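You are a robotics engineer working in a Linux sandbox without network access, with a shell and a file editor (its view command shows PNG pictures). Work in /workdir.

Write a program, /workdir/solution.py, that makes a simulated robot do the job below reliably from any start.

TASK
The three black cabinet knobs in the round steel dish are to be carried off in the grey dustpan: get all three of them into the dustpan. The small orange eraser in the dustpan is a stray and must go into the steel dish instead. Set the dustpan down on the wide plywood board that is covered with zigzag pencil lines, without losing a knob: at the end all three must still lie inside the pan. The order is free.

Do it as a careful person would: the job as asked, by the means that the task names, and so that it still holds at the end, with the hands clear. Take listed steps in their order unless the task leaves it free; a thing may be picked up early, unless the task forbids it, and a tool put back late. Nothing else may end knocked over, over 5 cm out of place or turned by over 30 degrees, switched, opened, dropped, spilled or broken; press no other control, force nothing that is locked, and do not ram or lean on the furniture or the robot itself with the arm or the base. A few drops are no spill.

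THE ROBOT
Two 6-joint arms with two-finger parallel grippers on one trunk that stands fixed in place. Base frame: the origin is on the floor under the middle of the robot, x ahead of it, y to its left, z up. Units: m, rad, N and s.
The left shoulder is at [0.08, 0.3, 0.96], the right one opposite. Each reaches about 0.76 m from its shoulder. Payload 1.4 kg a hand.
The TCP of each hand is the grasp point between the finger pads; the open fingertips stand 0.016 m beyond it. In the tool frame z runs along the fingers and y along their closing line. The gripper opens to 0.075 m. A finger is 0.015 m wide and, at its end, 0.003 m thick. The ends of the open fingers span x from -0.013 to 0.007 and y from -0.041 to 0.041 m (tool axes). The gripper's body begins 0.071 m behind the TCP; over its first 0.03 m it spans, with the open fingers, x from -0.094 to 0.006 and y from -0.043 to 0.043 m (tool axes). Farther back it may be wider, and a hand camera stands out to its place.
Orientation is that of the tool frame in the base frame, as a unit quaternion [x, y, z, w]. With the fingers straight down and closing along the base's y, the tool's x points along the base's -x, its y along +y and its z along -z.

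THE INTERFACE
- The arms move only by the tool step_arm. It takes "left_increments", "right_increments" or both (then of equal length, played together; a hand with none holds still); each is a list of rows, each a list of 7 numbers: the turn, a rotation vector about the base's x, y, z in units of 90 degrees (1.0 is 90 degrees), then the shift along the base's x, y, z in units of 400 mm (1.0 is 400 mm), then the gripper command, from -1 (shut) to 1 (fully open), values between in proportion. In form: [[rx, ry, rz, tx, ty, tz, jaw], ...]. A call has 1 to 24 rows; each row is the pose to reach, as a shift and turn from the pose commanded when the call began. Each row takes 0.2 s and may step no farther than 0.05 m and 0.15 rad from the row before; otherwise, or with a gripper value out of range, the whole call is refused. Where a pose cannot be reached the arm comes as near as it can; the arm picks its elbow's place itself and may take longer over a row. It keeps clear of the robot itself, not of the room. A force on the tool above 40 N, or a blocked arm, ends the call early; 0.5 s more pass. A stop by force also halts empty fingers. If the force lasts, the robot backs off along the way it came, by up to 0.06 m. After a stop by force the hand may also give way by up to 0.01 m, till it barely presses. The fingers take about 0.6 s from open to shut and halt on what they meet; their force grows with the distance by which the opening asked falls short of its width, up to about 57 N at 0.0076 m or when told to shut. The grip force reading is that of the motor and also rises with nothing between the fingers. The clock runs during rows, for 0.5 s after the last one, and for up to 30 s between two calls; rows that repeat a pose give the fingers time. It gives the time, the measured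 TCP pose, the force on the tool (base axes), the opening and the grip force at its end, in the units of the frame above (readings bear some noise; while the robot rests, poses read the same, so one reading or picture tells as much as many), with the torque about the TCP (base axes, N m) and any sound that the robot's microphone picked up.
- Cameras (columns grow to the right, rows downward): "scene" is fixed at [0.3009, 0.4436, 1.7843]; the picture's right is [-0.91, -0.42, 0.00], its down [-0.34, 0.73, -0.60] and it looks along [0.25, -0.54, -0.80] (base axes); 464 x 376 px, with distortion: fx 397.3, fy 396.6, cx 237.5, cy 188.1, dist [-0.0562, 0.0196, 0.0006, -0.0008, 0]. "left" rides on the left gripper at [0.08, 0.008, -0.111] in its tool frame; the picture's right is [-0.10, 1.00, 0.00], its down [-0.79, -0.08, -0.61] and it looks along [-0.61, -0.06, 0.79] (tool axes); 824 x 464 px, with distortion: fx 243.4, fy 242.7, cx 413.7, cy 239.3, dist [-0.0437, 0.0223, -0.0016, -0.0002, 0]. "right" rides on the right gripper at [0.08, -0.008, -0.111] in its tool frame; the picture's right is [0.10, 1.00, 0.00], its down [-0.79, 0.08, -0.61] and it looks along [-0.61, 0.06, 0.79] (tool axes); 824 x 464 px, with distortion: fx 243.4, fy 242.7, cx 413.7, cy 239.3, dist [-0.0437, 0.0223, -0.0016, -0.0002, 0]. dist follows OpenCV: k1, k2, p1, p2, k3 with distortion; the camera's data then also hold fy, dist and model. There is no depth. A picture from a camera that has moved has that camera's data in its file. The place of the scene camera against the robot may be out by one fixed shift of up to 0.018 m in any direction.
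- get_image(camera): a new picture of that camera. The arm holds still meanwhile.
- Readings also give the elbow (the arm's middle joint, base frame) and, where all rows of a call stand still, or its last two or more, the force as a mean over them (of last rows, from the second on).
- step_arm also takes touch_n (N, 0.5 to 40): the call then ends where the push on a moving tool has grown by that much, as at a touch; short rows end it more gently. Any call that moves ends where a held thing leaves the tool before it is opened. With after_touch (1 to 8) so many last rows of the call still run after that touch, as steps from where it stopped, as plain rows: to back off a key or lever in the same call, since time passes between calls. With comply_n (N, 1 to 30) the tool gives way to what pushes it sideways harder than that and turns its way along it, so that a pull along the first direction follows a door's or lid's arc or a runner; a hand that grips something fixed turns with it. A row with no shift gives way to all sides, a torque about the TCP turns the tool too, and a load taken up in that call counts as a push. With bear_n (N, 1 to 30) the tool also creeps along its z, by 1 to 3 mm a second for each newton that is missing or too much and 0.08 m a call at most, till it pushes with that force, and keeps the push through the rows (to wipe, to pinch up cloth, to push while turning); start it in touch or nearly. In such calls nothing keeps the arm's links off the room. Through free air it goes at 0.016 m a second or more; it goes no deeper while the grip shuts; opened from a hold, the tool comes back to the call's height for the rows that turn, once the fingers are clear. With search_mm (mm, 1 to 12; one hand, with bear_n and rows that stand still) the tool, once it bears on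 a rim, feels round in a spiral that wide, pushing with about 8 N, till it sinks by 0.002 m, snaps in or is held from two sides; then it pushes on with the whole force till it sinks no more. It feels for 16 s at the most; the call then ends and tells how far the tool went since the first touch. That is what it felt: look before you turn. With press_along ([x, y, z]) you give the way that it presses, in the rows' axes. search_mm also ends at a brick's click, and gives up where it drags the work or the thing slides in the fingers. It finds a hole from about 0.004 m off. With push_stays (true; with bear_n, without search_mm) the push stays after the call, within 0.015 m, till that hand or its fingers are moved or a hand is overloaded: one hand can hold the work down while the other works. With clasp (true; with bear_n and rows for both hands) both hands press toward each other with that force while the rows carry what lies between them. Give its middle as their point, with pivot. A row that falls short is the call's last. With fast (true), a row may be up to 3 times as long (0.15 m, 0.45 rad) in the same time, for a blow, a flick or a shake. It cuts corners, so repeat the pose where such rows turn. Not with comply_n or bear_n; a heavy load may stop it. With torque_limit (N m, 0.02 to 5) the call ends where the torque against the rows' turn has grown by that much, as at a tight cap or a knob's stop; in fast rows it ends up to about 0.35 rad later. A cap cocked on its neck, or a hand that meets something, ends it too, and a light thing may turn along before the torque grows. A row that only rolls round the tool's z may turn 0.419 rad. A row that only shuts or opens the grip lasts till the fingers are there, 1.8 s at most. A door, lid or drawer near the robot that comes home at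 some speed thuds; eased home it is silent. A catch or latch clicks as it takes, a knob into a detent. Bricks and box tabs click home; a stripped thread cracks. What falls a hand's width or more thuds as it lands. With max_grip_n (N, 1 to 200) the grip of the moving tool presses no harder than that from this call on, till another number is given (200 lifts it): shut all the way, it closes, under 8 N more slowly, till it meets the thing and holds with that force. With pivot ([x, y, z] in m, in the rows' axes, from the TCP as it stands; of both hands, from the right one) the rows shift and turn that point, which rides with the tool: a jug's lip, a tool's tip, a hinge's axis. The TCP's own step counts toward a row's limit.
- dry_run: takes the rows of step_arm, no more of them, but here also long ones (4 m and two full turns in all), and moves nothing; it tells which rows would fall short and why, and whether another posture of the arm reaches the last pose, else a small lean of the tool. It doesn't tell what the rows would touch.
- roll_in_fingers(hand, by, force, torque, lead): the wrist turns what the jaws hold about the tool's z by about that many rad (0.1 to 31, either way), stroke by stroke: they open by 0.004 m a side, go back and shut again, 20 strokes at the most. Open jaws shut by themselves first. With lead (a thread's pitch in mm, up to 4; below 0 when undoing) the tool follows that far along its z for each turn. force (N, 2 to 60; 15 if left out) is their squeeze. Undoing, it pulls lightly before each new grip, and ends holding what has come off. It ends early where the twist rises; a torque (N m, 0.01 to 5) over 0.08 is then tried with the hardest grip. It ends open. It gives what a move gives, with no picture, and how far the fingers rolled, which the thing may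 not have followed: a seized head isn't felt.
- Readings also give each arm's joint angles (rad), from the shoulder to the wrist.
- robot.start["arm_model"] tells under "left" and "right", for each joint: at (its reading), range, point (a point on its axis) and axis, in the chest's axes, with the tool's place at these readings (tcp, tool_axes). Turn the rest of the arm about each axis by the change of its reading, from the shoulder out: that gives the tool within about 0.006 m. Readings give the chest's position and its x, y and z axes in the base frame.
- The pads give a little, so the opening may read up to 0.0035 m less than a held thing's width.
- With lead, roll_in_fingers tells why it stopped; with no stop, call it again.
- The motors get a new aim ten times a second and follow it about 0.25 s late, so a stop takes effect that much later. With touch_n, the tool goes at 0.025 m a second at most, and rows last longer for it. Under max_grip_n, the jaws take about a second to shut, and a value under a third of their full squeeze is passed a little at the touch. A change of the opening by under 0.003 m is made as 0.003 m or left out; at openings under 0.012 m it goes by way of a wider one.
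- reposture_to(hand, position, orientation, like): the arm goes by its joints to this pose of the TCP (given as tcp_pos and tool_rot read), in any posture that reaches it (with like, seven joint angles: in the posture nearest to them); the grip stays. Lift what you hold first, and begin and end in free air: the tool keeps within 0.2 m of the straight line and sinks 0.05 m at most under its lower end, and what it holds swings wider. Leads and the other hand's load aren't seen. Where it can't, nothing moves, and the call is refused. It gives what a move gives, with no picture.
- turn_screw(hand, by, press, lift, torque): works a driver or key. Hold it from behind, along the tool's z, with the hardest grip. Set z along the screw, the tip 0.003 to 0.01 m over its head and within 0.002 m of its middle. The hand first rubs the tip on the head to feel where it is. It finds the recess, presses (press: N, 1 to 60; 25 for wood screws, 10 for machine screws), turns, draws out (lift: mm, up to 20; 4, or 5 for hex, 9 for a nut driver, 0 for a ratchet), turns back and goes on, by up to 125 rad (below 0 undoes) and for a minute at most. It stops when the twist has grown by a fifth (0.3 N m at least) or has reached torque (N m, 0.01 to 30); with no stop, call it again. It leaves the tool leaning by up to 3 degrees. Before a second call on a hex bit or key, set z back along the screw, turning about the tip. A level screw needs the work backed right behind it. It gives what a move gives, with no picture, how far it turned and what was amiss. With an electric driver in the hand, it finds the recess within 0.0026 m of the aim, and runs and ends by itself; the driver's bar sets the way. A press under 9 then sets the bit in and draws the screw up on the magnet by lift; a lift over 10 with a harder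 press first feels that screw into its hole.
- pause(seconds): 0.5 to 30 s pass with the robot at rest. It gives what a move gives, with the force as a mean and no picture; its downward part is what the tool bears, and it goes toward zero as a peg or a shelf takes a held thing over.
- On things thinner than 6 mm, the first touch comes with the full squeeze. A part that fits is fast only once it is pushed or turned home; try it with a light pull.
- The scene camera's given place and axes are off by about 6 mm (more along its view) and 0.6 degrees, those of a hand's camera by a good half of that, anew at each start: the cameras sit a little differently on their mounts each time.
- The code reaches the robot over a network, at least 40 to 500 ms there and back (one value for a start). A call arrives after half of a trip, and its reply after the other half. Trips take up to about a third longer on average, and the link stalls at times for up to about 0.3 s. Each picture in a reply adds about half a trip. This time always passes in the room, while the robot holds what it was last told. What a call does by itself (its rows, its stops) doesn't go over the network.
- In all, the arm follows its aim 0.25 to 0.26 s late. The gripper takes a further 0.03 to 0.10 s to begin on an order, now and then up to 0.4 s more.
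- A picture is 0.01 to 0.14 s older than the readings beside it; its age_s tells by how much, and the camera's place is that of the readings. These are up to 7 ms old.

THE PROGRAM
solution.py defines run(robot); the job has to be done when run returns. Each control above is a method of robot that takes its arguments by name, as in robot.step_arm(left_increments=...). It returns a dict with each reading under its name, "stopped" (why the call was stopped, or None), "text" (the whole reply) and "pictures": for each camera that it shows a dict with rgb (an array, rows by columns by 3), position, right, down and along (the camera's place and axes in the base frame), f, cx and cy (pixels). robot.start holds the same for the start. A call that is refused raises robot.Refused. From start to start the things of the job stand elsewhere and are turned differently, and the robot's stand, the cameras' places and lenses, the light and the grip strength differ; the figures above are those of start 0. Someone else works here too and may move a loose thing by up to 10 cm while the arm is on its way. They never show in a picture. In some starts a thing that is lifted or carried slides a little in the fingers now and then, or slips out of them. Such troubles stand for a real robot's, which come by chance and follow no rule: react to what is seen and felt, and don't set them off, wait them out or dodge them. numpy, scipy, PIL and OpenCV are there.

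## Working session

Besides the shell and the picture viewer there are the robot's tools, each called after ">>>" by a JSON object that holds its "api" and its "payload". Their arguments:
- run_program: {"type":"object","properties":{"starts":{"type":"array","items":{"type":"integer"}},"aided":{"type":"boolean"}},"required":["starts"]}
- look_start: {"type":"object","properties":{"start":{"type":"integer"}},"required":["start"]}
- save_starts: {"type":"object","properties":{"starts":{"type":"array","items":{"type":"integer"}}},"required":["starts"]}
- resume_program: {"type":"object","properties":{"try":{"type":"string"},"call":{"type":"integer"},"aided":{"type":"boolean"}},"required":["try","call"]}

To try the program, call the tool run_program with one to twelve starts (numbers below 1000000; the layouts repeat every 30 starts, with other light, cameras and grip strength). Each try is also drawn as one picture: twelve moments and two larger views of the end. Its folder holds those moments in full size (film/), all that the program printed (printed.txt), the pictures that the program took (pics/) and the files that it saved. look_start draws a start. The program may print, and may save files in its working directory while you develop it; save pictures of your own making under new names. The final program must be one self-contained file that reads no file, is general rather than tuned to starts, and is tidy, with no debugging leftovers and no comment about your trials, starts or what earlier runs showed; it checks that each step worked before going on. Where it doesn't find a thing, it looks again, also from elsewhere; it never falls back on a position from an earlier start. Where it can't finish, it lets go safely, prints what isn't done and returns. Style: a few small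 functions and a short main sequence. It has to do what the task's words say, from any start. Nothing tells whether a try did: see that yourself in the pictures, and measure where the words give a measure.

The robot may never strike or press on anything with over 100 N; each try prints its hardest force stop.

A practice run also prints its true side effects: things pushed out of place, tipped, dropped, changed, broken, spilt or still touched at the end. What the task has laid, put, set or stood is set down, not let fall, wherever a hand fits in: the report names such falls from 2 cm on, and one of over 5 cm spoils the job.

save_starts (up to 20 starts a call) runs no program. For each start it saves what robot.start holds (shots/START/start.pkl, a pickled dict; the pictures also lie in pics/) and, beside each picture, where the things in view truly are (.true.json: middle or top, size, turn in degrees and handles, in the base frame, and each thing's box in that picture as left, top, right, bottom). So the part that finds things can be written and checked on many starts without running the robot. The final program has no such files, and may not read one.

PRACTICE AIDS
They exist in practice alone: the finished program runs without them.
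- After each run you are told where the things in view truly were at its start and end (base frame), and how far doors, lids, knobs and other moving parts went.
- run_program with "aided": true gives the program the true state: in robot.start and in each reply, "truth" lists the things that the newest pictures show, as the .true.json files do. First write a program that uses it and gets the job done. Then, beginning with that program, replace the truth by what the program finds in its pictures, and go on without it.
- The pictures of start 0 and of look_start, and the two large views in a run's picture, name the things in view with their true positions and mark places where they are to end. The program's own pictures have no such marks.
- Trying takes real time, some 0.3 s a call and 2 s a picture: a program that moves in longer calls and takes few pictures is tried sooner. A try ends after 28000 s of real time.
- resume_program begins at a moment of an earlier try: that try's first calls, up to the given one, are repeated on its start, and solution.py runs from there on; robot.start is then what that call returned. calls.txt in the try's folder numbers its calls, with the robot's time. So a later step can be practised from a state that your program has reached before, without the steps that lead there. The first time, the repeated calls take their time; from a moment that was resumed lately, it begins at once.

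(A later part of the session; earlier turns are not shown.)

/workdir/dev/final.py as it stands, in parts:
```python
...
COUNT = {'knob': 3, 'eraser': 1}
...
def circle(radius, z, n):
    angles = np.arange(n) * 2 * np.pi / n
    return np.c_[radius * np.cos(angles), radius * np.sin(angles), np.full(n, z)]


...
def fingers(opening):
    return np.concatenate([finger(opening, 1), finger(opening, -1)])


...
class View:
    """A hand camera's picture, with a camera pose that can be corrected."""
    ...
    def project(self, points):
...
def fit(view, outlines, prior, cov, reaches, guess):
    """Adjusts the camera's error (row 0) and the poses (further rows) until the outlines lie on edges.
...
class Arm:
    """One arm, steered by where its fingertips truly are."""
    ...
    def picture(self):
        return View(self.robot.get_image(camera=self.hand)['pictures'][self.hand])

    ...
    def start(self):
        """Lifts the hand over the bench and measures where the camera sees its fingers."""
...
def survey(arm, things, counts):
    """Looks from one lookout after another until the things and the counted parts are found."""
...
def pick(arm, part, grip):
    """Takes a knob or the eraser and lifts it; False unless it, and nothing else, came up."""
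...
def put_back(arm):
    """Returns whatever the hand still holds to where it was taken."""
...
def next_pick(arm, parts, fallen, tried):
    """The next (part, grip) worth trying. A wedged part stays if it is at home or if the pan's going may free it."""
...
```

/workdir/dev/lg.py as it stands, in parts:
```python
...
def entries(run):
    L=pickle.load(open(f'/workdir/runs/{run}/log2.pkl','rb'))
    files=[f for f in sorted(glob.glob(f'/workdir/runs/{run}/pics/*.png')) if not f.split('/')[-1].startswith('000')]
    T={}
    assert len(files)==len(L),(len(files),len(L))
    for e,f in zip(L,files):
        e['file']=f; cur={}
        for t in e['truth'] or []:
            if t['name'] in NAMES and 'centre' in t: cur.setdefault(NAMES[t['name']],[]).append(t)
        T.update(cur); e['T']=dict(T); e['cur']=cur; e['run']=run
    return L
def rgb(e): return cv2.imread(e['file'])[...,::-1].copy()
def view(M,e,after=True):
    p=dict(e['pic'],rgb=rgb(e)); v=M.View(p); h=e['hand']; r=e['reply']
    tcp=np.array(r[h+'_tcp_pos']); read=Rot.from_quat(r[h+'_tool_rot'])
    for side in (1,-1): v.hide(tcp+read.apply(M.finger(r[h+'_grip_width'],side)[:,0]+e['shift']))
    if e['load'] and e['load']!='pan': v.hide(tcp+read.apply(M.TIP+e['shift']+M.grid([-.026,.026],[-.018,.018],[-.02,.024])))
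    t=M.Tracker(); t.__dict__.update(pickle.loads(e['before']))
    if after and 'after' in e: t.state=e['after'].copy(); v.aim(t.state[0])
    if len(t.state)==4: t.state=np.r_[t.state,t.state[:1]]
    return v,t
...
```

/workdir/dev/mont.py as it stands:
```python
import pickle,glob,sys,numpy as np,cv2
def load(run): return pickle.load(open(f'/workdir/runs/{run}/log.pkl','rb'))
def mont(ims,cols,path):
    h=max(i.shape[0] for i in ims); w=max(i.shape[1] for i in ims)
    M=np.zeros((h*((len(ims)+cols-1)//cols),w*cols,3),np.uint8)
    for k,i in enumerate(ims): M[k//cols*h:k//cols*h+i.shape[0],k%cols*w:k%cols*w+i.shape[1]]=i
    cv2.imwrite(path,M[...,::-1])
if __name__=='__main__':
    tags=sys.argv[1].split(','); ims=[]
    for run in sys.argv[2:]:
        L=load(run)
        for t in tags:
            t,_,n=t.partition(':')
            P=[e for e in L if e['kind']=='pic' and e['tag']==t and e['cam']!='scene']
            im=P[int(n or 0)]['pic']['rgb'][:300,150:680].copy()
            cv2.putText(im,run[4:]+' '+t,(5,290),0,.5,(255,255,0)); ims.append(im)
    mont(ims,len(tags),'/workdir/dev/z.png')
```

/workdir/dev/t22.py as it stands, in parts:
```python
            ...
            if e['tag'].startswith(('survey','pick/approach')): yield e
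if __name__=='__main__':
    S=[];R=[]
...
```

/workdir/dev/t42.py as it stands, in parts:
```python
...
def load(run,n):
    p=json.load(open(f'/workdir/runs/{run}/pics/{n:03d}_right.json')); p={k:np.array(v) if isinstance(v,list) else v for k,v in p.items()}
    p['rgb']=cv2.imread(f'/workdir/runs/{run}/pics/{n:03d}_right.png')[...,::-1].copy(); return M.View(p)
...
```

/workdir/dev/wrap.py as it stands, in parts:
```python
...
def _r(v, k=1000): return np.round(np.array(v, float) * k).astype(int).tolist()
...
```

>>> {"api": "run_program", "payload": {"starts": [300,301,302,303,304,305,306,307,308,309]}}

```text
start 300: the program ran to its end; ended at 247 s after 191 calls; force stops 0; side effects: none; picture: runs/034_start300/film.png
truly, at the start (base frame, m): cabinet knob middle [0.54, 0.265, 0.926], turned 0.0 degrees; dustpan middle [0.598, 0.03, 0.932], turned -180.0 degrees; cabinet knob middle [0.54, 0.215, 0.926], turned 0.0 degrees; eraser middle [0.6, 0.1, 0.909], turned 0.0 degrees; steel parts dish middle [0.565, 0.24, 0.921], turned 0.0 degrees; cabinet knob middle [0.59, 0.24, 0.926], turned 0.0 degrees; dustpan top [0.56, 0.03, 0.905], turned -180.0 degrees; penciled shelf panel middle [0.598, -0.389, 0.909], turned -70.0 degrees; second nail middle [0.798, -0.134, 0.958], slid to 0.0 (shut 0.0, open 0.026)
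truly, at the end (base frame, m): cabinet knob middle [0.61, -0.378, 0.934], turned -6.0 degrees; dustpan middle [0.617, -0.401, 0.95], turned 163.0 degrees; cabinet knob middle [0.581, -0.427, 0.934], turned -95.0 degrees; eraser middle [0.567, 0.237, 0.92], turned -6.0 degrees; steel parts dish middle [0.565, 0.24, 0.921], turned 0.0 degrees; cabinet knob middle [0.519, -0.44, 0.935], turned -48.0 degrees; dustpan top [0.581, -0.39, 0.923], turned 163.0 degrees; penciled shelf panel middle [0.598, -0.389, 0.909], turned -70.0 degrees; vise jaw middle [0.526, 0.75, 0.961], slid to 0.05 (shut 0.0, open 0.08)
truly, parts that move: second nail slides from 0 (shut) to 26 (open) mm: 0 at the start, 0 to 0 on the way, 0 at the end; second cleat screw slides from 0 (shut) to 24 (open) mm: 0 at the start, 0 to 0 on the way, 0 at the end; first cleat screw slides from 0 (shut) to 24 (open) mm: 0 at the start, 0 to 0 on the way, 0 at the end; first nail slides from 0 (shut) to 26 (open) mm: 0 at the start, 0 to 0 on the way, 0 at the end; cordless drill chuck turns from 0 (shut) to 360 (open) degrees: 0 at the start, 0 to 0 on the way, 0 at the end; cordless drill trigger slides from 0 (shut) to 8 (open) mm: -0 at the start, -0 to -0 on the way, -0 at the end; vise jaw slides from 0 (shut) to 80 (open) mm: 50 at the start, 50 to 50 on the way, 50 at the end; vise handle turns from 0 (shut) to 360 (open) degrees: -0 at the start, -0 to -0 on the way, -0 at the end
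The pan slipped out of the fingers.

start 301: the program ran to its end; ended at 174 s after 165 calls; force stops 0; side effects: none; picture: runs/034_start301/film.png
truly, at the start (base frame, m): cabinet knob middle [0.54, 0.215, 0.926], turned 0.0 degrees; dustpan middle [0.598, -0.02, 0.932], turned -180.0 degrees; cabinet knob middle [0.54, 0.165, 0.926], turned 0.0 degrees; eraser middle [0.6, 0.05, 0.909], turned 0.0 degrees; steel parts dish middle [0.565, 0.19, 0.921], turned 0.0 degrees; cabinet knob middle [0.59, 0.19, 0.926], turned 0.0 degrees; dustpan top [0.56, -0.02, 0.905], turned -180.0 degrees; penciled shelf panel middle [0.583, -0.418, 0.909], turned 95.0 degrees; vise handle middle [0.417, 0.7, 0.946], turned to -0.0 degrees (shut 0.0, open 360.0); second nail middle [0.798, -0.184, 0.958], slid to 0.0 (shut 0.0, open 0.026); vise jaw middle [0.526, 0.7, 0.961], slid to 0.05 (shut 0.0, open 0.08); trim strip middle [0.795, -0.124, 0.941], turned -87.0 degrees; first cleat screw middle [0.825, 0.223, 0.945], slid to 0.0 (shut 0.0, open 0.024); pine batten middle [0.807, -0.12, 0.919], turned -94.0 degrees; cleat middle [0.819, 0.153, 0.927], turned -95.0 degrees
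truly, at the end (base frame, m): cabinet knob middle [0.588, -0.407, 0.934], turned -4.0 degrees; dustpan middle [0.601, -0.429, 0.95], turned 162.0 degrees; cabinet knob middle [0.538, -0.44, 0.934], turned -90.0 degrees; eraser middle [0.57, 0.183, 0.92], turned -13.0 degrees; steel parts dish middle [0.565, 0.19, 0.921], turned 0.0 degrees; cabinet knob middle [0.531, -0.383, 0.935], turned -40.0 degrees; dustpan top [0.565, -0.417, 0.923], turned 162.0 degrees; penciled shelf panel middle [0.583, -0.418, 0.909], turned 95.0 degrees; vise handle middle [0.417, 0.7, 0.946], turned to -0.0 degrees (shut 0.0, open 360.0); vise jaw middle [0.526, 0.7, 0.961], slid to 0.05 (shut 0.0, open 0.08); cordless drill chuck middle [0.848, 0.46, 1.102], turned to 0.0 degrees (shut 0.0, open 360.0)
truly, parts that move: vise handle turns from 0 (shut) to 360 (open) degrees: -0 at the start, -0 to -0 on the way, -0 at the end; second nail slides from 0 (shut) to 26 (open) mm: 0 at the start, 0 to 0 on the way, 0 at the end; vise jaw slides from 0 (shut) to 80 (open) mm: 50 at the start, 50 to 50 on the way, 50 at the end; first cleat screw slides from 0 (shut) to 24 (open) mm: 0 at the start, 0 to 0 on the way, 0 at the end; second cleat screw slides from 0 (shut) to 24 (open) mm: 0 at the start, 0 to 0 on the way, 0 at the end; first nail slides from 0 (shut) to 26 (open) mm: 0 at the start, 0 to 0 on the way, 0 at the end; cordless drill chuck turns from 0 (shut) to 360 (open) degrees: 0 at the start, 0 to 0 on the way, 0 at the end

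start 302: the program ran to its end; ended at 791 s after 593 calls; force stops 0; side effects: knob was dropped, not set down; cabinet knob was let fall 7 cm into its place; picture: runs/034_start302/film.png
truly, at the start (base frame, m): cabinet knob middle [0.54, 0.265, 0.926], turned 0.0 degrees; dustpan middle [0.598, 0.03, 0.932], turned -180.0 degrees; cabinet knob middle [0.54, 0.215, 0.926], turned 0.0 degrees; eraser middle [0.6, 0.1, 0.909], turned 0.0 degrees; steel parts dish middle [0.565, 0.24, 0.921], turned 0.0 degrees; cabinet knob middle [0.59, 0.24, 0.926], turned 0.0 degrees; dustpan top [0.56, 0.03, 0.905], turned -180.0 degrees; penciled shelf panel middle [0.579, -0.333, 0.909], turned 88.0 degrees; second nail middle [0.798, -0.134, 0.958], slid to 0.0 (shut 0.0, open 0.026)
truly, at the end (base frame, m): cabinet knob middle [0.593, -0.009, 0.912], turned -3.0 degrees; dustpan middle [0.601, -0.344, 0.95], turned 162.0 degrees; cabinet knob middle [0.625, -0.35, 0.934], turned -122.0 degrees; eraser middle [0.558, 0.205, 0.92], turned -31.0 degrees; steel parts dish middle [0.565, 0.24, 0.921], turned 0.0 degrees; cabinet knob middle [0.609, 0.222, 0.926], turned 31.0 degrees; dustpan top [0.564, -0.333, 0.923], turned 162.0 degrees; penciled shelf panel middle [0.579, -0.333, 0.909], turned 88.0 degrees; vise jaw middle [0.526, 0.75, 0.961], slid to 0.05 (shut 0.0, open 0.08); first cleat screw middle [0.825, 0.273, 0.945], slid to 0.0 (shut 0.0, open 0.024)
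truly, parts that move: second nail slides from 0 (shut) to 26 (open) mm: 0 at the start, 0 to 0 on the way, 0 at the end; second cleat screw slides from 0 (shut) to 24 (open) mm: 0 at the start, 0 to 0 on the way, 0 at the end; first cleat screw slides from 0 (shut) to 24 (open) mm: 0 at the start, 0 to 0 on the way, 0 at the end; first nail slides from 0 (shut) to 26 (open) mm: 0 at the start, 0 to 0 on the way, 0 at the end; cordless drill chuck turns from 0 (shut) to 360 (open) degrees: 0 at the start, 0 to 0 on the way, 0 at the end; cordless drill trigger slides from 0 (shut) to 8 (open) mm: -0 at the start, -0 to -0 on the way, -0 at the end; vise jaw slides from 0 (shut) to 80 (open) mm: 50 at the start, 50 to 50 on the way, 50 at the end; vise handle turns from 0 (shut) to 360 (open) degrees: -0 at the start, -0 to -0 on the way, -0 at the end
The knob slipped out of the fingers.
Not done: only 1 of 3 knobs are seen in the dustpan and 1 of 1 eraser in the dish

start 303: the program ran to its end; ended at 211 s after 172 calls; force stops 0; side effects: none; picture: runs/034_start303/film.png
truly, at the start (base frame, m): cabinet knob middle [0.59, 0.315, 0.926], turned 0.0 degrees; dustpan middle [0.648, 0.08, 0.932], turned -180.0 degrees; cabinet knob middle [0.59, 0.265, 0.926], turned 0.0 degrees; eraser middle [0.65, 0.15, 0.909], turned 0.0 degrees; steel parts dish middle [0.615, 0.29, 0.921], turned 0.0 degrees; cabinet knob middle [0.64, 0.29, 0.926], turned 0.0 degrees; dustpan top [0.61, 0.08, 0.905], turned -180.0 degrees; penciled shelf panel middle [0.634, -0.272, 0.909], turned 91.0 degrees
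truly, at the end (base frame, m): cabinet knob middle [0.579, -0.303, 0.934], turned -11.0 degrees; dustpan middle [0.655, -0.284, 0.95], turned 162.0 degrees; cabinet knob middle [0.621, -0.261, 0.934], turned -60.0 degrees; eraser middle [0.615, 0.29, 0.92], turned 0.0 degrees; steel parts dish middle [0.615, 0.29, 0.921], turned 0.0 degrees; cabinet knob middle [0.595, -0.214, 0.935], turned -35.0 degrees; dustpan top [0.619, -0.273, 0.923], turned 162.0 degrees; penciled shelf panel middle [0.634, -0.272, 0.909], turned 91.0 degrees
truly, parts that move: cordless drill chuck turns from 0 (shut) to 360 (open) degrees: 0 at the start, 0 to 0 on the way, 0 at the end; first cleat screw slides from 0 (shut) to 24 (open) mm: 0 at the start, 0 to 0 on the way, 0 at the end; second cleat screw slides from 0 (shut) to 24 (open) mm: 0 at the start, 0 to 0 on the way, 0 at the end; first nail slides from 0 (shut) to 26 (open) mm: 0 at the start, 0 to 0 on the way, 0 at the end; second nail slides from 0 (shut) to 26 (open) mm: 0 at the start, 0 to 0 on the way, 0 at the end

start 304: the program ran to its end; ended at 208 s after 173 calls; force stops 0; side effects: none; picture: runs/034_start304/film.png
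truly, at the start (base frame, m): cabinet knob middle [0.54, 0.265, 0.926], turned 0.0 degrees; dustpan middle [0.598, 0.03, 0.932], turned -180.0 degrees; cabinet knob middle [0.54, 0.215, 0.926], turned 0.0 degrees; eraser middle [0.6, 0.1, 0.909], turned 0.0 degrees; steel parts dish middle [0.565, 0.24, 0.921], turned 0.0 degrees; cabinet knob middle [0.59, 0.24, 0.926], turned 0.0 degrees; dustpan top [0.56, 0.03, 0.905], turned -180.0 degrees; penciled shelf panel middle [0.609, -0.281, 0.909], turned -88.0 degrees; second nail middle [0.798, -0.134, 0.958], slid to 0.0 (shut 0.0, open 0.026)
truly, at the end (base frame, m): cabinet knob middle [0.549, -0.343, 0.934], turned -54.0 degrees; dustpan middle [0.627, -0.292, 0.95], turned 163.0 degrees; cabinet knob middle [0.596, -0.307, 0.934], turned -80.0 degrees; eraser middle [0.568, 0.236, 0.92], turned -6.0 degrees; steel parts dish middle [0.565, 0.24, 0.921], turned 0.0 degrees; cabinet knob middle [0.547, -0.288, 0.935], turned -42.0 degrees; dustpan top [0.591, -0.281, 0.923], turned 163.0 degrees; penciled shelf panel middle [0.609, -0.281, 0.909], turned -88.0 degrees; vise handle middle [0.417, 0.75, 0.946], turned to -0.0 degrees (shut 0.0, open 360.0); vise jaw middle [0.526, 0.75, 0.961], slid to 0.05 (shut 0.0, open 0.08)
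truly, parts that move: second nail slides from 0 (shut) to 26 (open) mm: 0 at the start, 0 to 0 on the way, 0 at the end; first cleat screw slides from 0 (shut) to 24 (open) mm: 0 at the start, 0 to 0 on the way, 0 at the end; first nail slides from 0 (shut) to 26 (open) mm: 0 at the start, 0 to 0 on the way, 0 at the end; second cleat screw slides from 0 (shut) to 24 (open) mm: 0 at the start, 0 to 0 on the way, 0 at the end; cordless drill chuck turns from 0 (shut) to 360 (open) degrees: 0 at the start, 0 to 0 on the way, 0 at the end; cordless drill trigger slides from 0 (shut) to 8 (open) mm: -0 at the start, -0 to -0 on the way, -0 at the end; vise handle turns from 0 (shut) to 360 (open) degrees: -0 at the start, -0 to -0 on the way, -0 at the end; vise jaw slides from 0 (shut) to 80 (open) mm: 50 at the start, 50 to 50 on the way, 50 at the end

start 305: the program ran to its end; ended at 181 s after 176 calls; force stops 0; side effects: none; picture: runs/034_start305/film.png
truly, at the start (base frame, m): cabinet knob middle [0.59, 0.315, 0.926], turned 0.0 degrees; dustpan middle [0.648, 0.08, 0.932], turned -180.0 degrees; cabinet knob middle [0.59, 0.265, 0.926], turned 0.0 degrees; eraser middle [0.65, 0.15, 0.909], turned 0.0 degrees; steel parts dish middle [0.615, 0.29, 0.921], turned 0.0 degrees; cabinet knob middle [0.64, 0.29, 0.926], turned 0.0 degrees; dustpan top [0.61, 0.08, 0.905], turned -180.0 degrees; penciled shelf panel middle [0.643, -0.218, 0.909], turned -85.0 degrees
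truly, at the end (base frame, m): cabinet knob middle [0.59, -0.259, 0.934], turned -14.0 degrees; dustpan middle [0.664, -0.229, 0.95], turned 162.0 degrees; cabinet knob middle [0.629, -0.22, 0.934], turned -70.0 degrees; eraser middle [0.618, 0.29, 0.92], turned 1.0 degrees; steel parts dish middle [0.615, 0.29, 0.921], turned 0.0 degrees; cabinet knob middle [0.598, -0.178, 0.935], turned -38.0 degrees; dustpan top [0.628, -0.218, 0.923], turned 162.0 degrees; penciled shelf panel middle [0.643, -0.218, 0.909], turned -85.0 degrees; second nail middle [0.848, -0.084, 0.958], slid to 0.0 (shut 0.0, open 0.026)
truly, parts that move: second cleat screw slides from 0 (shut) to 24 (open) mm: 0 at the start, 0 to 0 on the way, 0 at the end; first nail slides from 0 (shut) to 26 (open) mm: 0 at the start, 0 to 0 on the way, 0 at the end; cordless drill chuck turns from 0 (shut) to 360 (open) degrees: 0 at the start, 0 to 0 on the way, 0 at the end; first cleat screw slides from 0 (shut) to 24 (open) mm: 0 at the start, 0 to 0 on the way, 0 at the end; second nail slides from 0 (shut) to 26 (open) mm: 0 at the start, 0 to 0 on the way, 0 at the end

start 306: the program ran to its end; ended at 170 s after 168 calls; force stops 0; side effects: none; picture: runs/034_start306/film.png
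truly, at the start (base frame, m): cabinet knob middle [0.54, 0.315, 0.926], turned 0.0 degrees; dustpan middle [0.598, 0.08, 0.932], turned -180.0 degrees; cabinet knob middle [0.54, 0.265, 0.926], turned 0.0 degrees; eraser middle [0.6, 0.15, 0.909], turned 0.0 degrees; steel parts dish middle [0.565, 0.29, 0.921], turned 0.0 degrees; cabinet knob middle [0.59, 0.29, 0.926], turned 0.0 degrees; dustpan top [0.56, 0.08, 0.905], turned -180.0 degrees; penciled shelf panel middle [0.605, -0.318, 0.909], turned -76.0 degrees; cleat middle [0.819, 0.253, 0.927], turned -95.0 degrees; first cleat screw middle [0.825, 0.323, 0.945], slid to 0.0 (shut 0.0, open 0.024); second cleat screw middle [0.812, 0.184, 0.945], slid to 0.0 (shut 0.0, open 0.024); shelf end middle [0.844, 0.26, 0.909], turned -84.0 degrees
truly, at the end (base frame, m): cabinet knob middle [0.631, -0.333, 0.934], turned 1.0 degrees; dustpan middle [0.627, -0.331, 0.95], turned 162.0 degrees; cabinet knob middle [0.614, -0.383, 0.934], turned -73.0 degrees; eraser middle [0.571, 0.289, 0.92], turned -2.0 degrees; steel parts dish middle [0.565, 0.29, 0.921], turned 0.0 degrees; cabinet knob middle [0.573, -0.356, 0.934], turned -45.0 degrees; dustpan top [0.591, -0.319, 0.923], turned 162.0 degrees; penciled shelf panel middle [0.605, -0.318, 0.909], turned -76.0 degrees
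truly, parts that move: first cleat screw slides from 0 (shut) to 24 (open) mm: 0 at the start, 0 to 0 on the way, 0 at the end; second cleat screw slides from 0 (shut) to 24 (open) mm: 0 at the start, 0 to 0 on the way, 0 at the end; first nail slides from 0 (shut) to 26 (open) mm: 0 at the start, 0 to 0 on the way, 0 at the end; second nail slides from 0 (shut) to 26 (open) mm: 0 at the start, 0 to 0 on the way, 0 at the end; cordless drill chuck turns from 0 (shut) to 360 (open) degrees: 0 at the start, 0 to 0 on the way, 0 at the end

start 307: the program ran to its end; ended at 192 s after 168 calls; force stops 0; side effects: none; picture: runs/034_start307/film.png
truly, at the start (base frame, m): cabinet knob middle [0.54, 0.265, 0.926], turned 0.0 degrees; dustpan middle [0.598, 0.03, 0.932], turned -180.0 degrees; cabinet knob middle [0.54, 0.215, 0.926], turned 0.0 degrees; eraser middle [0.6, 0.1, 0.909], turned 0.0 degrees; steel parts dish middle [0.565, 0.24, 0.921], turned 0.0 degrees; cabinet knob middle [0.59, 0.24, 0.926], turned 0.0 degrees; dustpan top [0.56, 0.03, 0.905], turned -180.0 degrees; penciled shelf panel middle [0.624, -0.357, 0.909], turned 162.0 degrees; second nail middle [0.798, -0.134, 0.958], slid to 0.0 (shut 0.0, open 0.026)
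truly, at the end (base frame, m): cabinet knob middle [0.602, -0.383, 0.934], turned -3.0 degrees; dustpan middle [0.643, -0.367, 0.95], turned 162.0 degrees; cabinet knob middle [0.558, -0.394, 0.934], turned -84.0 degrees; eraser middle [0.571, 0.237, 0.92], turned -8.0 degrees; steel parts dish middle [0.565, 0.24, 0.921], turned 0.0 degrees; cabinet knob middle [0.64, -0.343, 0.934], turned -19.0 degrees; dustpan top [0.607, -0.355, 0.923], turned 162.0 degrees; penciled shelf panel middle [0.624, -0.357, 0.909], turned 162.0 degrees; vise handle middle [0.417, 0.75, 0.946], turned to -0.0 degrees (shut 0.0, open 360.0); vise jaw middle [0.526, 0.75, 0.961], slid to 0.05 (shut 0.0, open 0.08)
truly, parts that move: second nail slides from 0 (shut) to 26 (open) mm: 0 at the start, 0 to 0 on the way, 0 at the end; second cleat screw slides from 0 (shut) to 24 (open) mm: 0 at the start, 0 to 0 on the way, 0 at the end; first cleat screw slides from 0 (shut) to 24 (open) mm: 0 at the start, 0 to 0 on the way, 0 at the end; first nail slides from 0 (shut) to 26 (open) mm: 0 at the start, 0 to 0 on the way, 0 at the end; cordless drill chuck turns from 0 (shut) to 360 (open) degrees: 0 at the start, 0 to 0 on the way, 0 at the end; cordless drill trigger slides from 0 (shut) to 8 (open) mm: -0 at the start, -0 to -0 on the way, -0 at the end; vise handle turns from 0 (shut) to 360 (open) degrees: -0 at the start, -0 to -0 on the way, -0 at the end; vise jaw slides from 0 (shut) to 80 (open) mm: 50 at the start, 50 to 50 on the way, 50 at the end

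start 308: the program ran to its end; ended at 230 s after 223 calls; force stops 0; side effects: none; picture: runs/034_start308/film.png
truly, at the start (base frame, m): cabinet knob middle [0.54, 0.315, 0.926], turned 0.0 degrees; dustpan middle [0.598, 0.08, 0.932], turned -180.0 degrees; cabinet knob middle [0.54, 0.265, 0.926], turned 0.0 degrees; eraser middle [0.6, 0.15, 0.909], turned 0.0 degrees; steel parts dish middle [0.565, 0.29, 0.921], turned 0.0 degrees; cabinet knob middle [0.59, 0.29, 0.926], turned 0.0 degrees; dustpan top [0.56, 0.08, 0.905], turned -180.0 degrees; penciled shelf panel middle [0.58, -0.324, 0.909], turned -78.0 degrees; cleat middle [0.819, 0.253, 0.927], turned -95.0 degrees; first cleat screw middle [0.825, 0.323, 0.945], slid to 0.0 (shut 0.0, open 0.024); second cleat screw middle [0.812, 0.184, 0.945], slid to 0.0 (shut 0.0, open 0.024); shelf end middle [0.844, 0.26, 0.909], turned -84.0 degrees
truly, at the end (base frame, m): cabinet knob middle [0.58, -0.366, 0.934], turned -1.0 degrees; dustpan middle [0.6, -0.33, 0.95], turned 163.0 degrees; cabinet knob middle [0.611, -0.31, 0.934], turned -24.0 degrees; eraser middle [0.572, 0.287, 0.92], turned -1.0 degrees; steel parts dish middle [0.565, 0.29, 0.921], turned 0.0 degrees; cabinet knob middle [0.532, -0.375, 0.934], turned -45.0 degrees; dustpan top [0.564, -0.319, 0.923], turned 163.0 degrees; penciled shelf panel middle [0.58, -0.324, 0.909], turned -78.0 degrees
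truly, parts that move: first cleat screw slides from 0 (shut) to 24 (open) mm: 0 at the start, 0 to 0 on the way, 0 at the end; second cleat screw slides from 0 (shut) to 24 (open) mm: 0 at the start, 0 to 0 on the way, 0 at the end; first nail slides from 0 (shut) to 26 (open) mm: 0 at the start, 0 to 0 on the way, 0 at the end; second nail slides from 0 (shut) to 26 (open) mm: 0 at the start, 0 to 0 on the way, 0 at the end; cordless drill chuck turns from 0 (shut) to 360 (open) degrees: 0 at the start, 0 to 0 on the way, 0 at the end; cordless drill trigger slides from 0 (shut) to 8 (open) mm: -0 at the start, -0 to -0 on the way, -0 at the end
The knob slipped out of the fingers.

start 309: the program ran to its end; ended at 244 s after 191 calls; force stops 0; side effects: none; picture: runs/034_start309/film.png
truly, at the start (base frame, m): cabinet knob middle [0.54, 0.265, 0.926], turned 0.0 degrees; dustpan middle [0.598, 0.03, 0.932], turned -180.0 degrees; cabinet knob middle [0.54, 0.215, 0.926], turned 0.0 degrees; eraser middle [0.6, 0.1, 0.909], turned 0.0 degrees; steel parts dish middle [0.565, 0.24, 0.921], turned 0.0 degrees; cabinet knob middle [0.59, 0.24, 0.926], turned 0.0 degrees; dustpan top [0.56, 0.03, 0.905], turned -180.0 degrees; penciled shelf panel middle [0.587, -0.326, 0.909], turned 90.0 degrees; second nail middle [0.798, -0.134, 0.958], slid to 0.0 (shut 0.0, open 0.026)
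truly, at the end (base frame, m): cabinet knob middle [0.523, -0.367, 0.935], turned -13.0 degrees; dustpan middle [0.61, -0.34, 0.95], turned 162.0 degrees; cabinet knob middle [0.571, -0.349, 0.934], turned -85.0 degrees; eraser middle [0.568, 0.238, 0.92], turned -7.0 degrees; steel parts dish middle [0.565, 0.24, 0.921], turned 0.0 degrees; cabinet knob middle [0.554, -0.302, 0.934], turned -39.0 degrees; dustpan top [0.574, -0.328, 0.923], turned 162.0 degrees; penciled shelf panel middle [0.587, -0.326, 0.909], turned 90.0 degrees; vise handle middle [0.417, 0.75, 0.946], turned to -0.0 degrees (shut 0.0, open 360.0); vise jaw middle [0.526, 0.75, 0.961], slid to 0.05 (shut 0.0, open 0.08)
truly, parts that move: second nail slides from 0 (shut) to 26 (open) mm: 0 at the start, 0 to 0 on the way, 0 at the end; first cleat screw slides from 0 (shut) to 24 (open) mm: 0 at the start, 0 to 0 on the way, 0 at the end; first nail slides from 0 (shut) to 26 (open) mm: 0 at the start, 0 to 0 on the way, 0 at the end; second cleat screw slides from 0 (shut) to 24 (open) mm: 0 at the start, 0 to 0 on the way, 0 at the end; cordless drill chuck turns from 0 (shut) to 360 (open) degrees: 0 at the start, 0 to 0 on the way, 0 at the end; cordless drill trigger slides from 0 (shut) to 8 (open) mm: -0 at the start, -0 to -0 on the way, -0 at the end; vise handle turns from 0 (shut) to 360 (open) degrees: -0 at the start, -0 to -0 on the way, -0 at the end; vise jaw slides from 0 (shut) to 80 (open) mm: 50 at the start, 50 to 50 on the way, 50 at the end
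The knob slipped out of the fingers.
```

```bash
cd /workdir; cd runs/034_start302 && ls pics/*.png | xargs -n1 basename | sed 's/.png//; s/_left/L/; s/_right/R/' | tr '\n' ' '
```

```text
000L 000R 000_scene 003L 007R 009L 012L 014L 024L 026L 029L 034L 036L 039L 042L 045L 047L 057L 060L 062L 071L 074L 076L 086L 088L 091L 100L 103L 105L 108L 110L 113L 115L 123L 127L 142L 144L 146L 155L 158L 160L 169L 171L 173L 182L 185L 187L 189L 191L 194L 196L 199L 201L 203L 206L 208L 210L 218L 220L 222L 224L 226L 234L 238L 241L 243L 256R 258R 260R 267R 270R 272R 274R 276R 278R 280R 296R 298R 300R 303R 305R 308L 310L 312L 321L 323L 325L 333L 336L 338L 340L 348L 350L 353L 355L 357L 359L 369L 371L 374L 376L 378L 380L 388L 391L 393L 395L 398R 400R 402R 404R 407L 410L 412L 414L 416L 418L 427L 429L 432L 434L 436L 438L 446L 448L 450L 452L 455L 457L 464L 466L 468L 470L 472L 474L 486L 488L 490L 492L 495R 497R 499R 502R 505L 507L 509L 511L 518L 520L 522L 524L 527L 529L 537L 539L 541L 543L 545L 547L 554L 557L 559L 561L 563L 565L 576L 578L 580L 592L 594L 596L 604L 606L 608L 615L 617L 619L 628L 630L 632L 641L 
```

View /workdir/runs/034_start302/film.png

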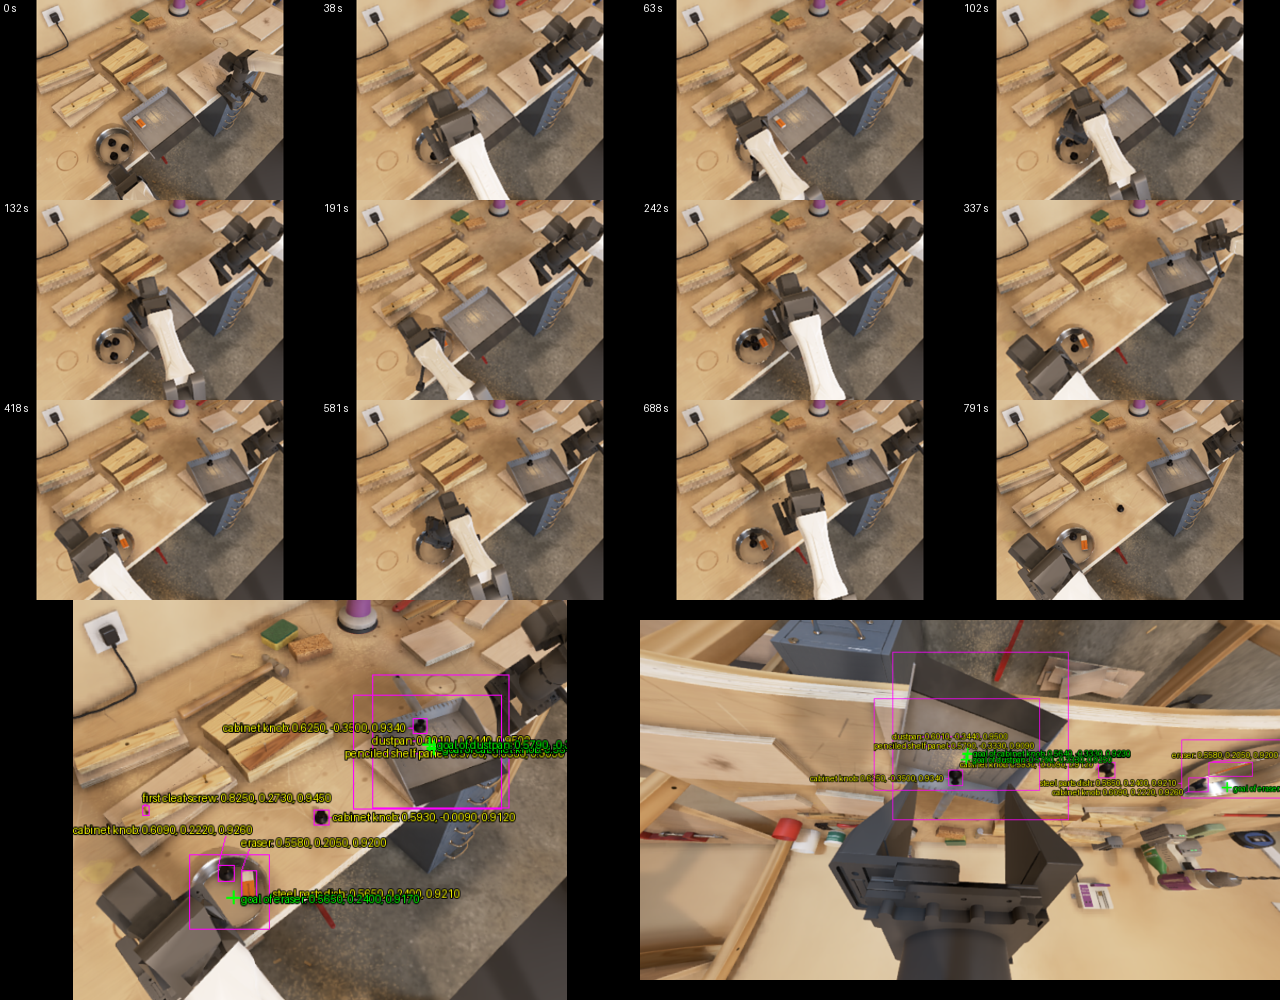

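```bash
cd /workdir/runs/034_start302 && python3 - <<'E'
import cv2,numpy as np
names='003 009 012 014 024 026 029 034 036 039 042 045 047 057 060 062 071 074 076 086'.split()
ims=[]
for n in names:
    im=cv2.imread(f'pics/{n}_left.png')[0:330,190:640]; im=cv2.resize(im,(300,220),interpolation=cv2.INTER_AREA); cv2.putText(im,n,(4,16),0,.55,(0,255,255),2); ims.append(im)
cv2.imwrite('/workdir/dev/z.png',np.vstack([np.hstack(ims[k:k+5]) for k in range(0,len(ims),5)]))
E
```

```text
(no output)
```

View /workdir/dev/z.png

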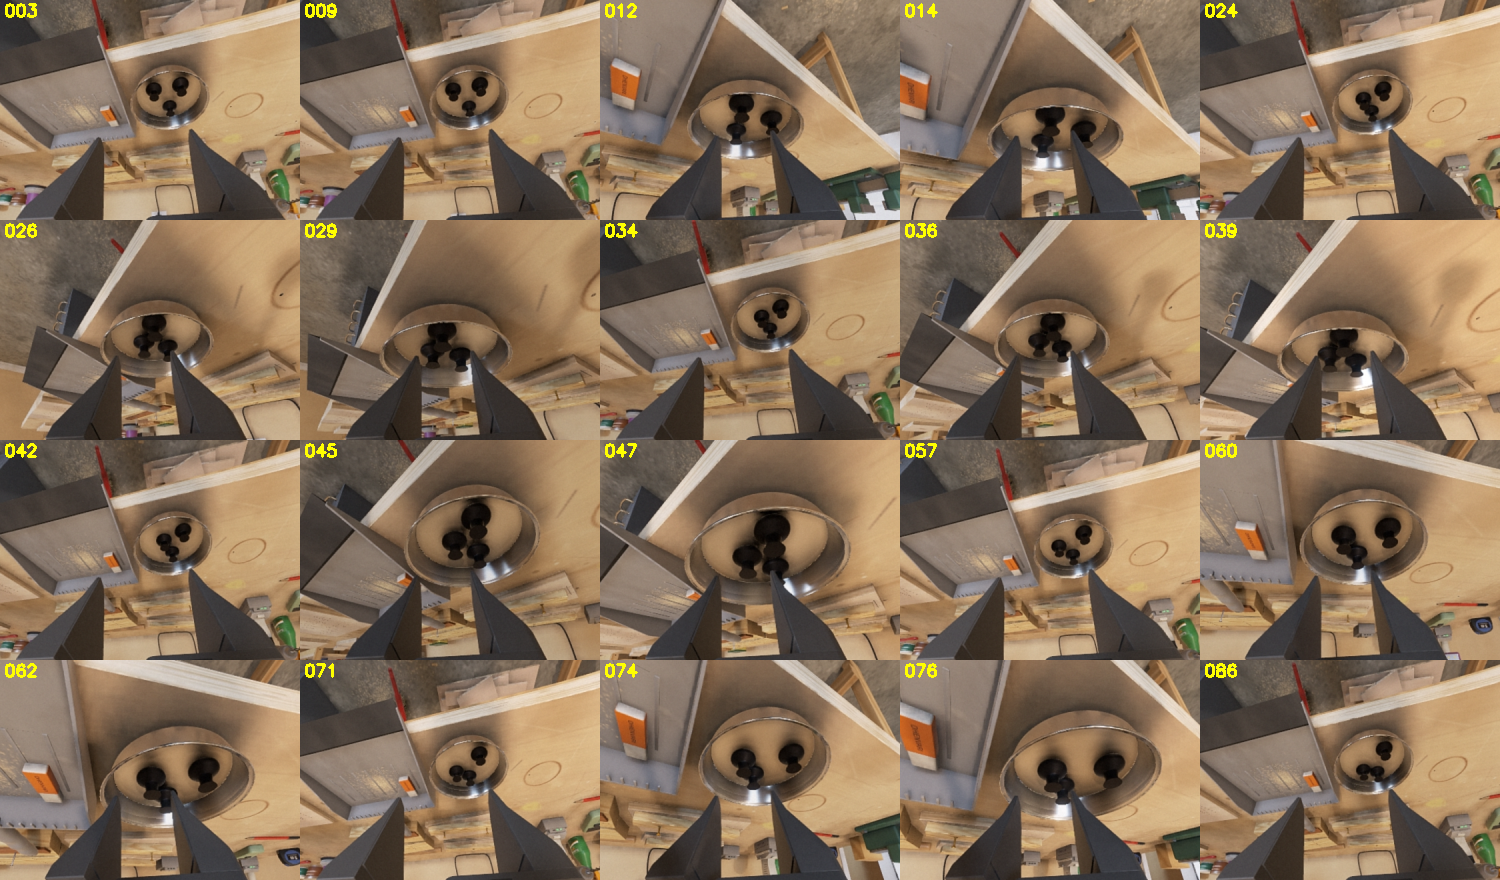

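```bash
cd /workdir/dev && cat > short.py <<'E'

# experiment: only the first pick
def _run(robot):
    left = Arm(robot, 'left'); left.start(); print('shift', _r(left.finger_shift, 1e4), 'cam', _r(left.camera, 1e4))
    parts = survey(left, ['pan', 'dish'], COUNT); part, grip = next_pick(left, parts, [], [])
    print(pick(left, part, grip)); put_back(left)
E
cat final.py wrap.py short.py > ../solution.py
```

```text
(no output)
```

>>> {"api": "run_program", "payload": {"starts": [302], "aided": true}}

```text
start 302: the program ran to its end; ended at 32 s after 32 calls; force stops 0; side effects: dish is still touched; picture: runs/035_start302/film.png
truly, at the start (base frame, m): cabinet knob middle [0.54, 0.265, 0.926], turned 0.0 degrees; dustpan middle [0.598, 0.03, 0.932], turned -180.0 degrees; cabinet knob middle [0.54, 0.215, 0.926], turned 0.0 degrees; eraser middle [0.6, 0.1, 0.909], turned 0.0 degrees; steel parts dish middle [0.565, 0.24, 0.921], turned 0.0 degrees; cabinet knob middle [0.59, 0.24, 0.926], turned 0.0 degrees; dustpan top [0.56, 0.03, 0.905], turned -180.0 degrees; penciled shelf panel middle [0.579, -0.333, 0.909], turned 88.0 degrees; second nail middle [0.798, -0.134, 0.958], slid to 0.0 (shut 0.0, open 0.026)
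truly, at the end (base frame, m): cabinet knob middle [0.54, 0.265, 0.926], turned 0.0 degrees; dustpan middle [0.598, 0.03, 0.932], turned -180.0 degrees; cabinet knob middle [0.555, 0.221, 0.926], turned -15.0 degrees; eraser middle [0.6, 0.1, 0.909], turned 0.0 degrees; steel parts dish middle [0.565, 0.24, 0.921], turned 0.0 degrees; cabinet knob middle [0.59, 0.24, 0.926], turned 0.0 degrees; dustpan top [0.56, 0.03, 0.905], turned -180.0 degrees; penciled shelf panel middle [0.579, -0.333, 0.909], turned 88.0 degrees; cleat middle [0.819, 0.203, 0.927], turned -95.0 degrees; second cleat screw middle [0.812, 0.134, 0.945], slid to 0.0 (shut 0.0, open 0.024); first cleat screw middle [0.825, 0.273, 0.945], slid to 0.0 (shut 0.0, open 0.024); shelf end middle [0.844, 0.21, 0.909], turned -84.0 degrees; first nail middle [0.792, -0.014, 0.958], slid to 0.0 (shut 0.0, open 0.026); trim strip middle [0.795, -0.074, 0.941], turned -87.0 degrees; pine batten middle [0.807, -0.07, 0.919], turned -94.0 degrees; wood chip middle [0.923, 0.079, 0.902], turned 10.0 degrees
truly, parts that move: second nail slides from 0 (shut) to 26 (open) mm: 0 at the start, 0 to 0 on the way, 0 at the end; second cleat screw slides from 0 (shut) to 24 (open) mm: 0 at the start, 0 to 0 on the way, 0 at the end; first cleat screw slides from 0 (shut) to 24 (open) mm: 0 at the start, 0 to 0 on the way, 0 at the end; first nail slides from 0 (shut) to 26 (open) mm: 0 at the start, 0 to 0 on the way, 0 at the end
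shift [49, 8, 48] cam [814, 90, -1101]
True
calls 32 real 35s lost 0 picks 1 backs 1 searches 2 far 0
```

```bash
cd /workdir && cp dev/final_v12.py solution.py; cut -c1-210 runs/035_start302/trace.txt
```

```text
      TRUE knob [540, 265, 926] y0 t0; knob [540, 215, 926] y0 t0; knob [590, 240, 926] y0 t0; pan [598, 30, 932] y-180 t0; eraser [600, 100, 909] y0 t0; dish [565, 240, 921] y0 t0; board [579, -333, 909] y88 t
1 1s l start d [0, 0, 112] at [304, 303, 982] [146, 1] F [0, 0, -2] Tx 0.01 w 0.075 q4 1.70  
2 4s l start/go_to_lookout d [131, -82, 107] at [441, 219, 1095] [-9, 25] F [-9, 2, -8] Tx -0.04 w 0.075 q4 0.92  
4 5s l survey/go_to_lookout d [2, -1, 2] at [441, 220, 1090] [-8, 24] F [-4, 2, -4] Tx -0.05 w 0.075 q4 0.83  
5    LOOK [] err [0, 0, 0] [0, 0, 0]  1.3s
      SEARCH pan True pan [548, 30, 900] y-1 t0
      SEARCH dish True dish [559, 237, 900] y0 t0 pan [549, 31, 900] y-1 t0
      FIND knob  -> [534, 265, 914] y0 t0 0.82; [533, 215, 914] y0 t0 0.81; [583, 239, 914] y0 t0 0.73;
      FIND eraser  -> [581, 100, 904] y-2 t0 1.00;
      GRIP knob [533, 215, 914] slant 0.75 [0, 0, 5] open 44 cost 1.1
6 10s l pick/approach/travel d [70, -22, -111] at [510, 202, 983] [33, 28] F [-9, 5, -4] Tx -0.08 w 0.0441 q4 1.01  
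7    LOOK [{'D': (0.95, 38), 'P': (0.93, 73)}] err [-1, 2, 1] [-4, -9, -3] dish [560, 231, 900] y1 t0 pan [546, 25, 900] y-2 t0 2.2s
      FIND knob [533, 215] -> [534, 210, 914] y0 t0 0.70;
8 12s l pick/approach d [19, 3, -31] at [532, 202, 957] [31, 29] F [-1, -1, 2] Tx -0.01 w 0.0441 q4 1.03  
9    LOOK [{'D': (0.94, 37), 'P': (0.92, 66)}] err [0, 1, 2] [-4, -5, 0] dish [559, 233, 900] y-1 t0 pan [547, 27, 900] y-1 t0 1.5s
      FIND knob [533, 215] -> [535, 212, 914] y0 t0 0.71;
10 13s l pick/approach d [-2, 8, -5] at [529, 212, 945] [34, 28] F [-6, 1, -4] Tx -0.03 w 0.0441 q4 1.08  
11    LOOK [{'D': (0.92, 36), 'P': (0.92, 62)}] err [0, 1, 2] [-4, -5, 0] dish [560, 233, 900] y0 t0 pan [546, 26, 900] y-1 t0 1.4s
      FIND knob [533, 215] -> [534, 211, 914] y0 t0 0.69;
12 15s l pick/reached/lower d [5, 0, -16] at [534, 212, 928] [33, 29] F [0, -1, 0] Tx 0.04 w 0.0441 q4 1.15  
13 16s l pick/reached/lower d [0, 0, -6] at [534, 211, 923] [33, 29] F [-2, 0, 0] Tx 0.06 w 0.0441 q4 1.18  
14 17s l pick/reached/lower d [0, 0, -4] at [535, 212, 921] [32, 29] F [3, -1, 1] Tx 0.05 w 0.0441 q4 1.18  
15 18s l pick/reached/lower d [-1, 0, -4] at [536, 211, 916] [32, 29] F [10, -3, 3] Tx 0.02 w 0.0441 q4 1.21  
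      LOWERED [2, -1, -3]
17 19s l pick/grip d [0, 0, 0] at [536, 212, 916] [32, 29] F [5, -2, 3] Tx 0.06 w 0.0287 q4 1.22  
18 20s l pick/rise d [0, 0, 56] at [537, 212, 935] [30, 30] F [7, -2, 4] Tx 0.03 w 0.0093 q4 1.18 stopped in row 2 (left hand): the held thing left the tool; the commanded pose is now the measured one ['stopped
19    LOOK [{'D': (0.96, 31), 'P': (0.86, 61)}] err [1, 2, 0] [-8, -8, -4] dish [559, 232, 900] y-1 t0 pan [545, 26, 900] y-1 t0 1.8s
      TRUE knob [550, 219, 926] y-15 t0
20 22s l put_back/rise d [0, 0, 38] at [535, 212, 966] [30, 30] F [-7, 3, -3] Tx -0.02 w 0.0 q4 1.01  
21 23s l put_back/rise d [4, -2, 6] at [538, 210, 972] [29, 30] F [2, 0, 2] Tx -0.07 w 0.0 q4 0.96  
22 23s l put_back/travel d [-2, 2, 0] at [535, 211, 971] [31, 29] F [-4, 1, -2] Tx 0.07 w 0.0 q4 0.94  
23 25s l put_back/lower d [1, 1, -30] at [537, 211, 935] [32, 29] F [5, -2, 2] Tx -0.02 w 0.0 q4 1.09  
24 26s l put_back/lower d [-1, 1, -12] at [536, 213, 920] [32, 29] F [6, -2, 2] Tx 0.02 w 0.0 q4 1.17  
25 27s l put_back/lower d [0, 0, -4] at [536, 212, 918] [32, 29] F [3, -2, 1] Tx -0.03 w 0.0 q4 1.21  
26 28s l put_back/lower d [0, 0, -4] at [536, 211, 916] [31, 29] F [4, -1, 2] Tx -0.02 w 0.0 q4 1.22  
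27 28s l put_back/lower d [0, 1, -4] at [536, 212, 915] [31, 30] F [2, -1, 1] Tx 0.02 w 0.0 q4 1.23  
28 29s l put_back/lower d [-1, 0, -4] at [537, 213, 914] [31, 30] F [-3, 0, -1] Tx 0.0 w 0.0 q4 1.24  
29 30s l put_back/lower d [-1, -1, -4] at [536, 212, 914] [31, 30] F [2, -1, 2] Tx -0.06 w 0.0 q4 1.24  
30 31s l put_back/lower d [0, 0, -4] at [536, 213, 914] [31, 29] F [-7, 1, 1] Tx -0.02 w 0.0 q4 1.24  
      LOWERED [1, 0, -3]
      TRUE knob [555, 221, 926] y-15 t0
32 32s l put_back/release/grip d [0, 0, 0] at [539, 210, 914] [29, 29] F [-5, 2, 2] Tx 0.01 w 0.034 q4 1.23  
```

```bash
cd /workdir/dev && export OMP_NUM_THREADS=1 OPENBLAS_NUM_THREADS=1 && cat > t44.py <<'E'
# finger calibration on all logged starts
from lg import *
import importlib,os
M=importlib.import_module(sys.argv[1])
def cases():
    seen=set()
    for d in sorted(glob.glob('/workdir/runs/0*'),reverse=True):
        if not os.path.exists(d+'/log2.pkl') or d[-13:].startswith(('/027','/031','/032')): continue
        L=pickle.load(open(d+'/log2.pkl','rb')); fs=[f for f in sorted(glob.glob(d+'/pics/*.png')) if '/000_' not in f]
        if len(fs)!=len(L): continue
        for e,f in zip(L[:2],fs):
            if e['tag']=='start' and (d.split('start')[1],e['hand']) not in seen:
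                seen.add((d.split('start')[1],e['hand'])); e['file']=f; e['run']=d.split('/')[-1]; yield e
def setup(e):
    h=e['hand']; r=e['reply']; return M.View(dict(e['pic'],rgb=rgb(e))),np.array(r[h+'_tcp_pos']),Rot.from_quat(r[h+'_tool_rot']),r[h+'_grip_width']
def calib(v,tcp,read,w,reaches=[.008,.005,.003,.002,.001],guess=np.zeros(3)):
    prior=np.array([np.zeros(6),[*tcp,0,0,0]]); cov=np.diag(np.square([1e-5]*6+[.004]*3+[1e-5]*3)); g=prior.copy(); g[1,:3]+=read.apply(guess)
    s,_,q=M.fit(v,{1:M.fingers(w)@read.as_matrix().T},prior,cov,reaches,g); return read.inv().apply(s[1,:3]-tcp),q[1]
if __name__=='__main__':
    R=[]
    for e in cases():
        v,tcp,read,w=setup(e); s,q=calib(v,tcp,read,w); R.append((*s*1e3,q,e))
    A=np.array([r[:4] for r in R]); print(len(A),'mean',A.mean(0).round(2),'sd',A.std(0).round(2)); print(np.percentile(A,[0,2,10,50,90,98,100],axis=0).round(2))
    R.sort(key=lambda r:r[3]); ims=[]
    for r in R[:8]: print(r[4]['run'],r[4]['hand'],np.round(r[:4],2))
    for r in [r for r in R if r[4]['run']=='035_start302']+R[:3]:
        v,tcp,read,w=setup(r[4]); im=cv2.resize(v.picture['rgb'][170:320,260:560],None,fx=2.5,fy=2.5,interpolation=cv2.INTER_CUBIC)
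        for sh,col in ((np.zeros(3),(0,255,0)),(np.array(r[:3])/1e3,(255,0,0))):
            for p in v.project(tcp+read.apply(M.fingers(w)[:,0]+sh)): cv2.circle(im,tuple(((p-[260,170]+.5)*2.5).astype(int).tolist()),1,col,-1)
        cv2.putText(im,r[4]['run']+' %.2f'%r[3],(4,16),0,.55,(0,255,255),2); ims.append(im)
    cv2.imwrite('z.png',np.vstack([np.hstack(ims[:2]),np.hstack(ims[2:4])])[...,::-1])
E
python3 t44.py final
```

```text
159 mean [ 1.31 -0.3  -2.    0.96] sd [3.03 2.46 3.05 0.04]
[[-6.36 -6.5  -9.42  0.64]
 [-4.71 -6.08 -8.13  0.9 ]
 [-2.66 -3.32 -5.7   0.95]
 [ 1.35 -0.53 -2.    0.96]
 [ 5.16  2.51  2.35  0.97]
 [ 7.95  4.37  4.25  0.98]
 [10.12  6.54  4.93  0.98]]
035_start302 left [4.86 0.81 4.84 0.64]
011_start104 left [ 4.33  0.99 -9.42  0.64]
023_start219 left [ 1.24 -4.87  2.84  0.67]
015_start121 left [ 0.91 -5.88 -0.03  0.89]
015_start113 right [-1.71 -1.59 -6.61  0.93]
023_start215 right [ 2.1  -1.25 -4.66  0.94]
018_start15 right [-3.43  4.28  4.51  0.94]
024_start227 left [ 2.67 -0.63 -3.92  0.94]
```

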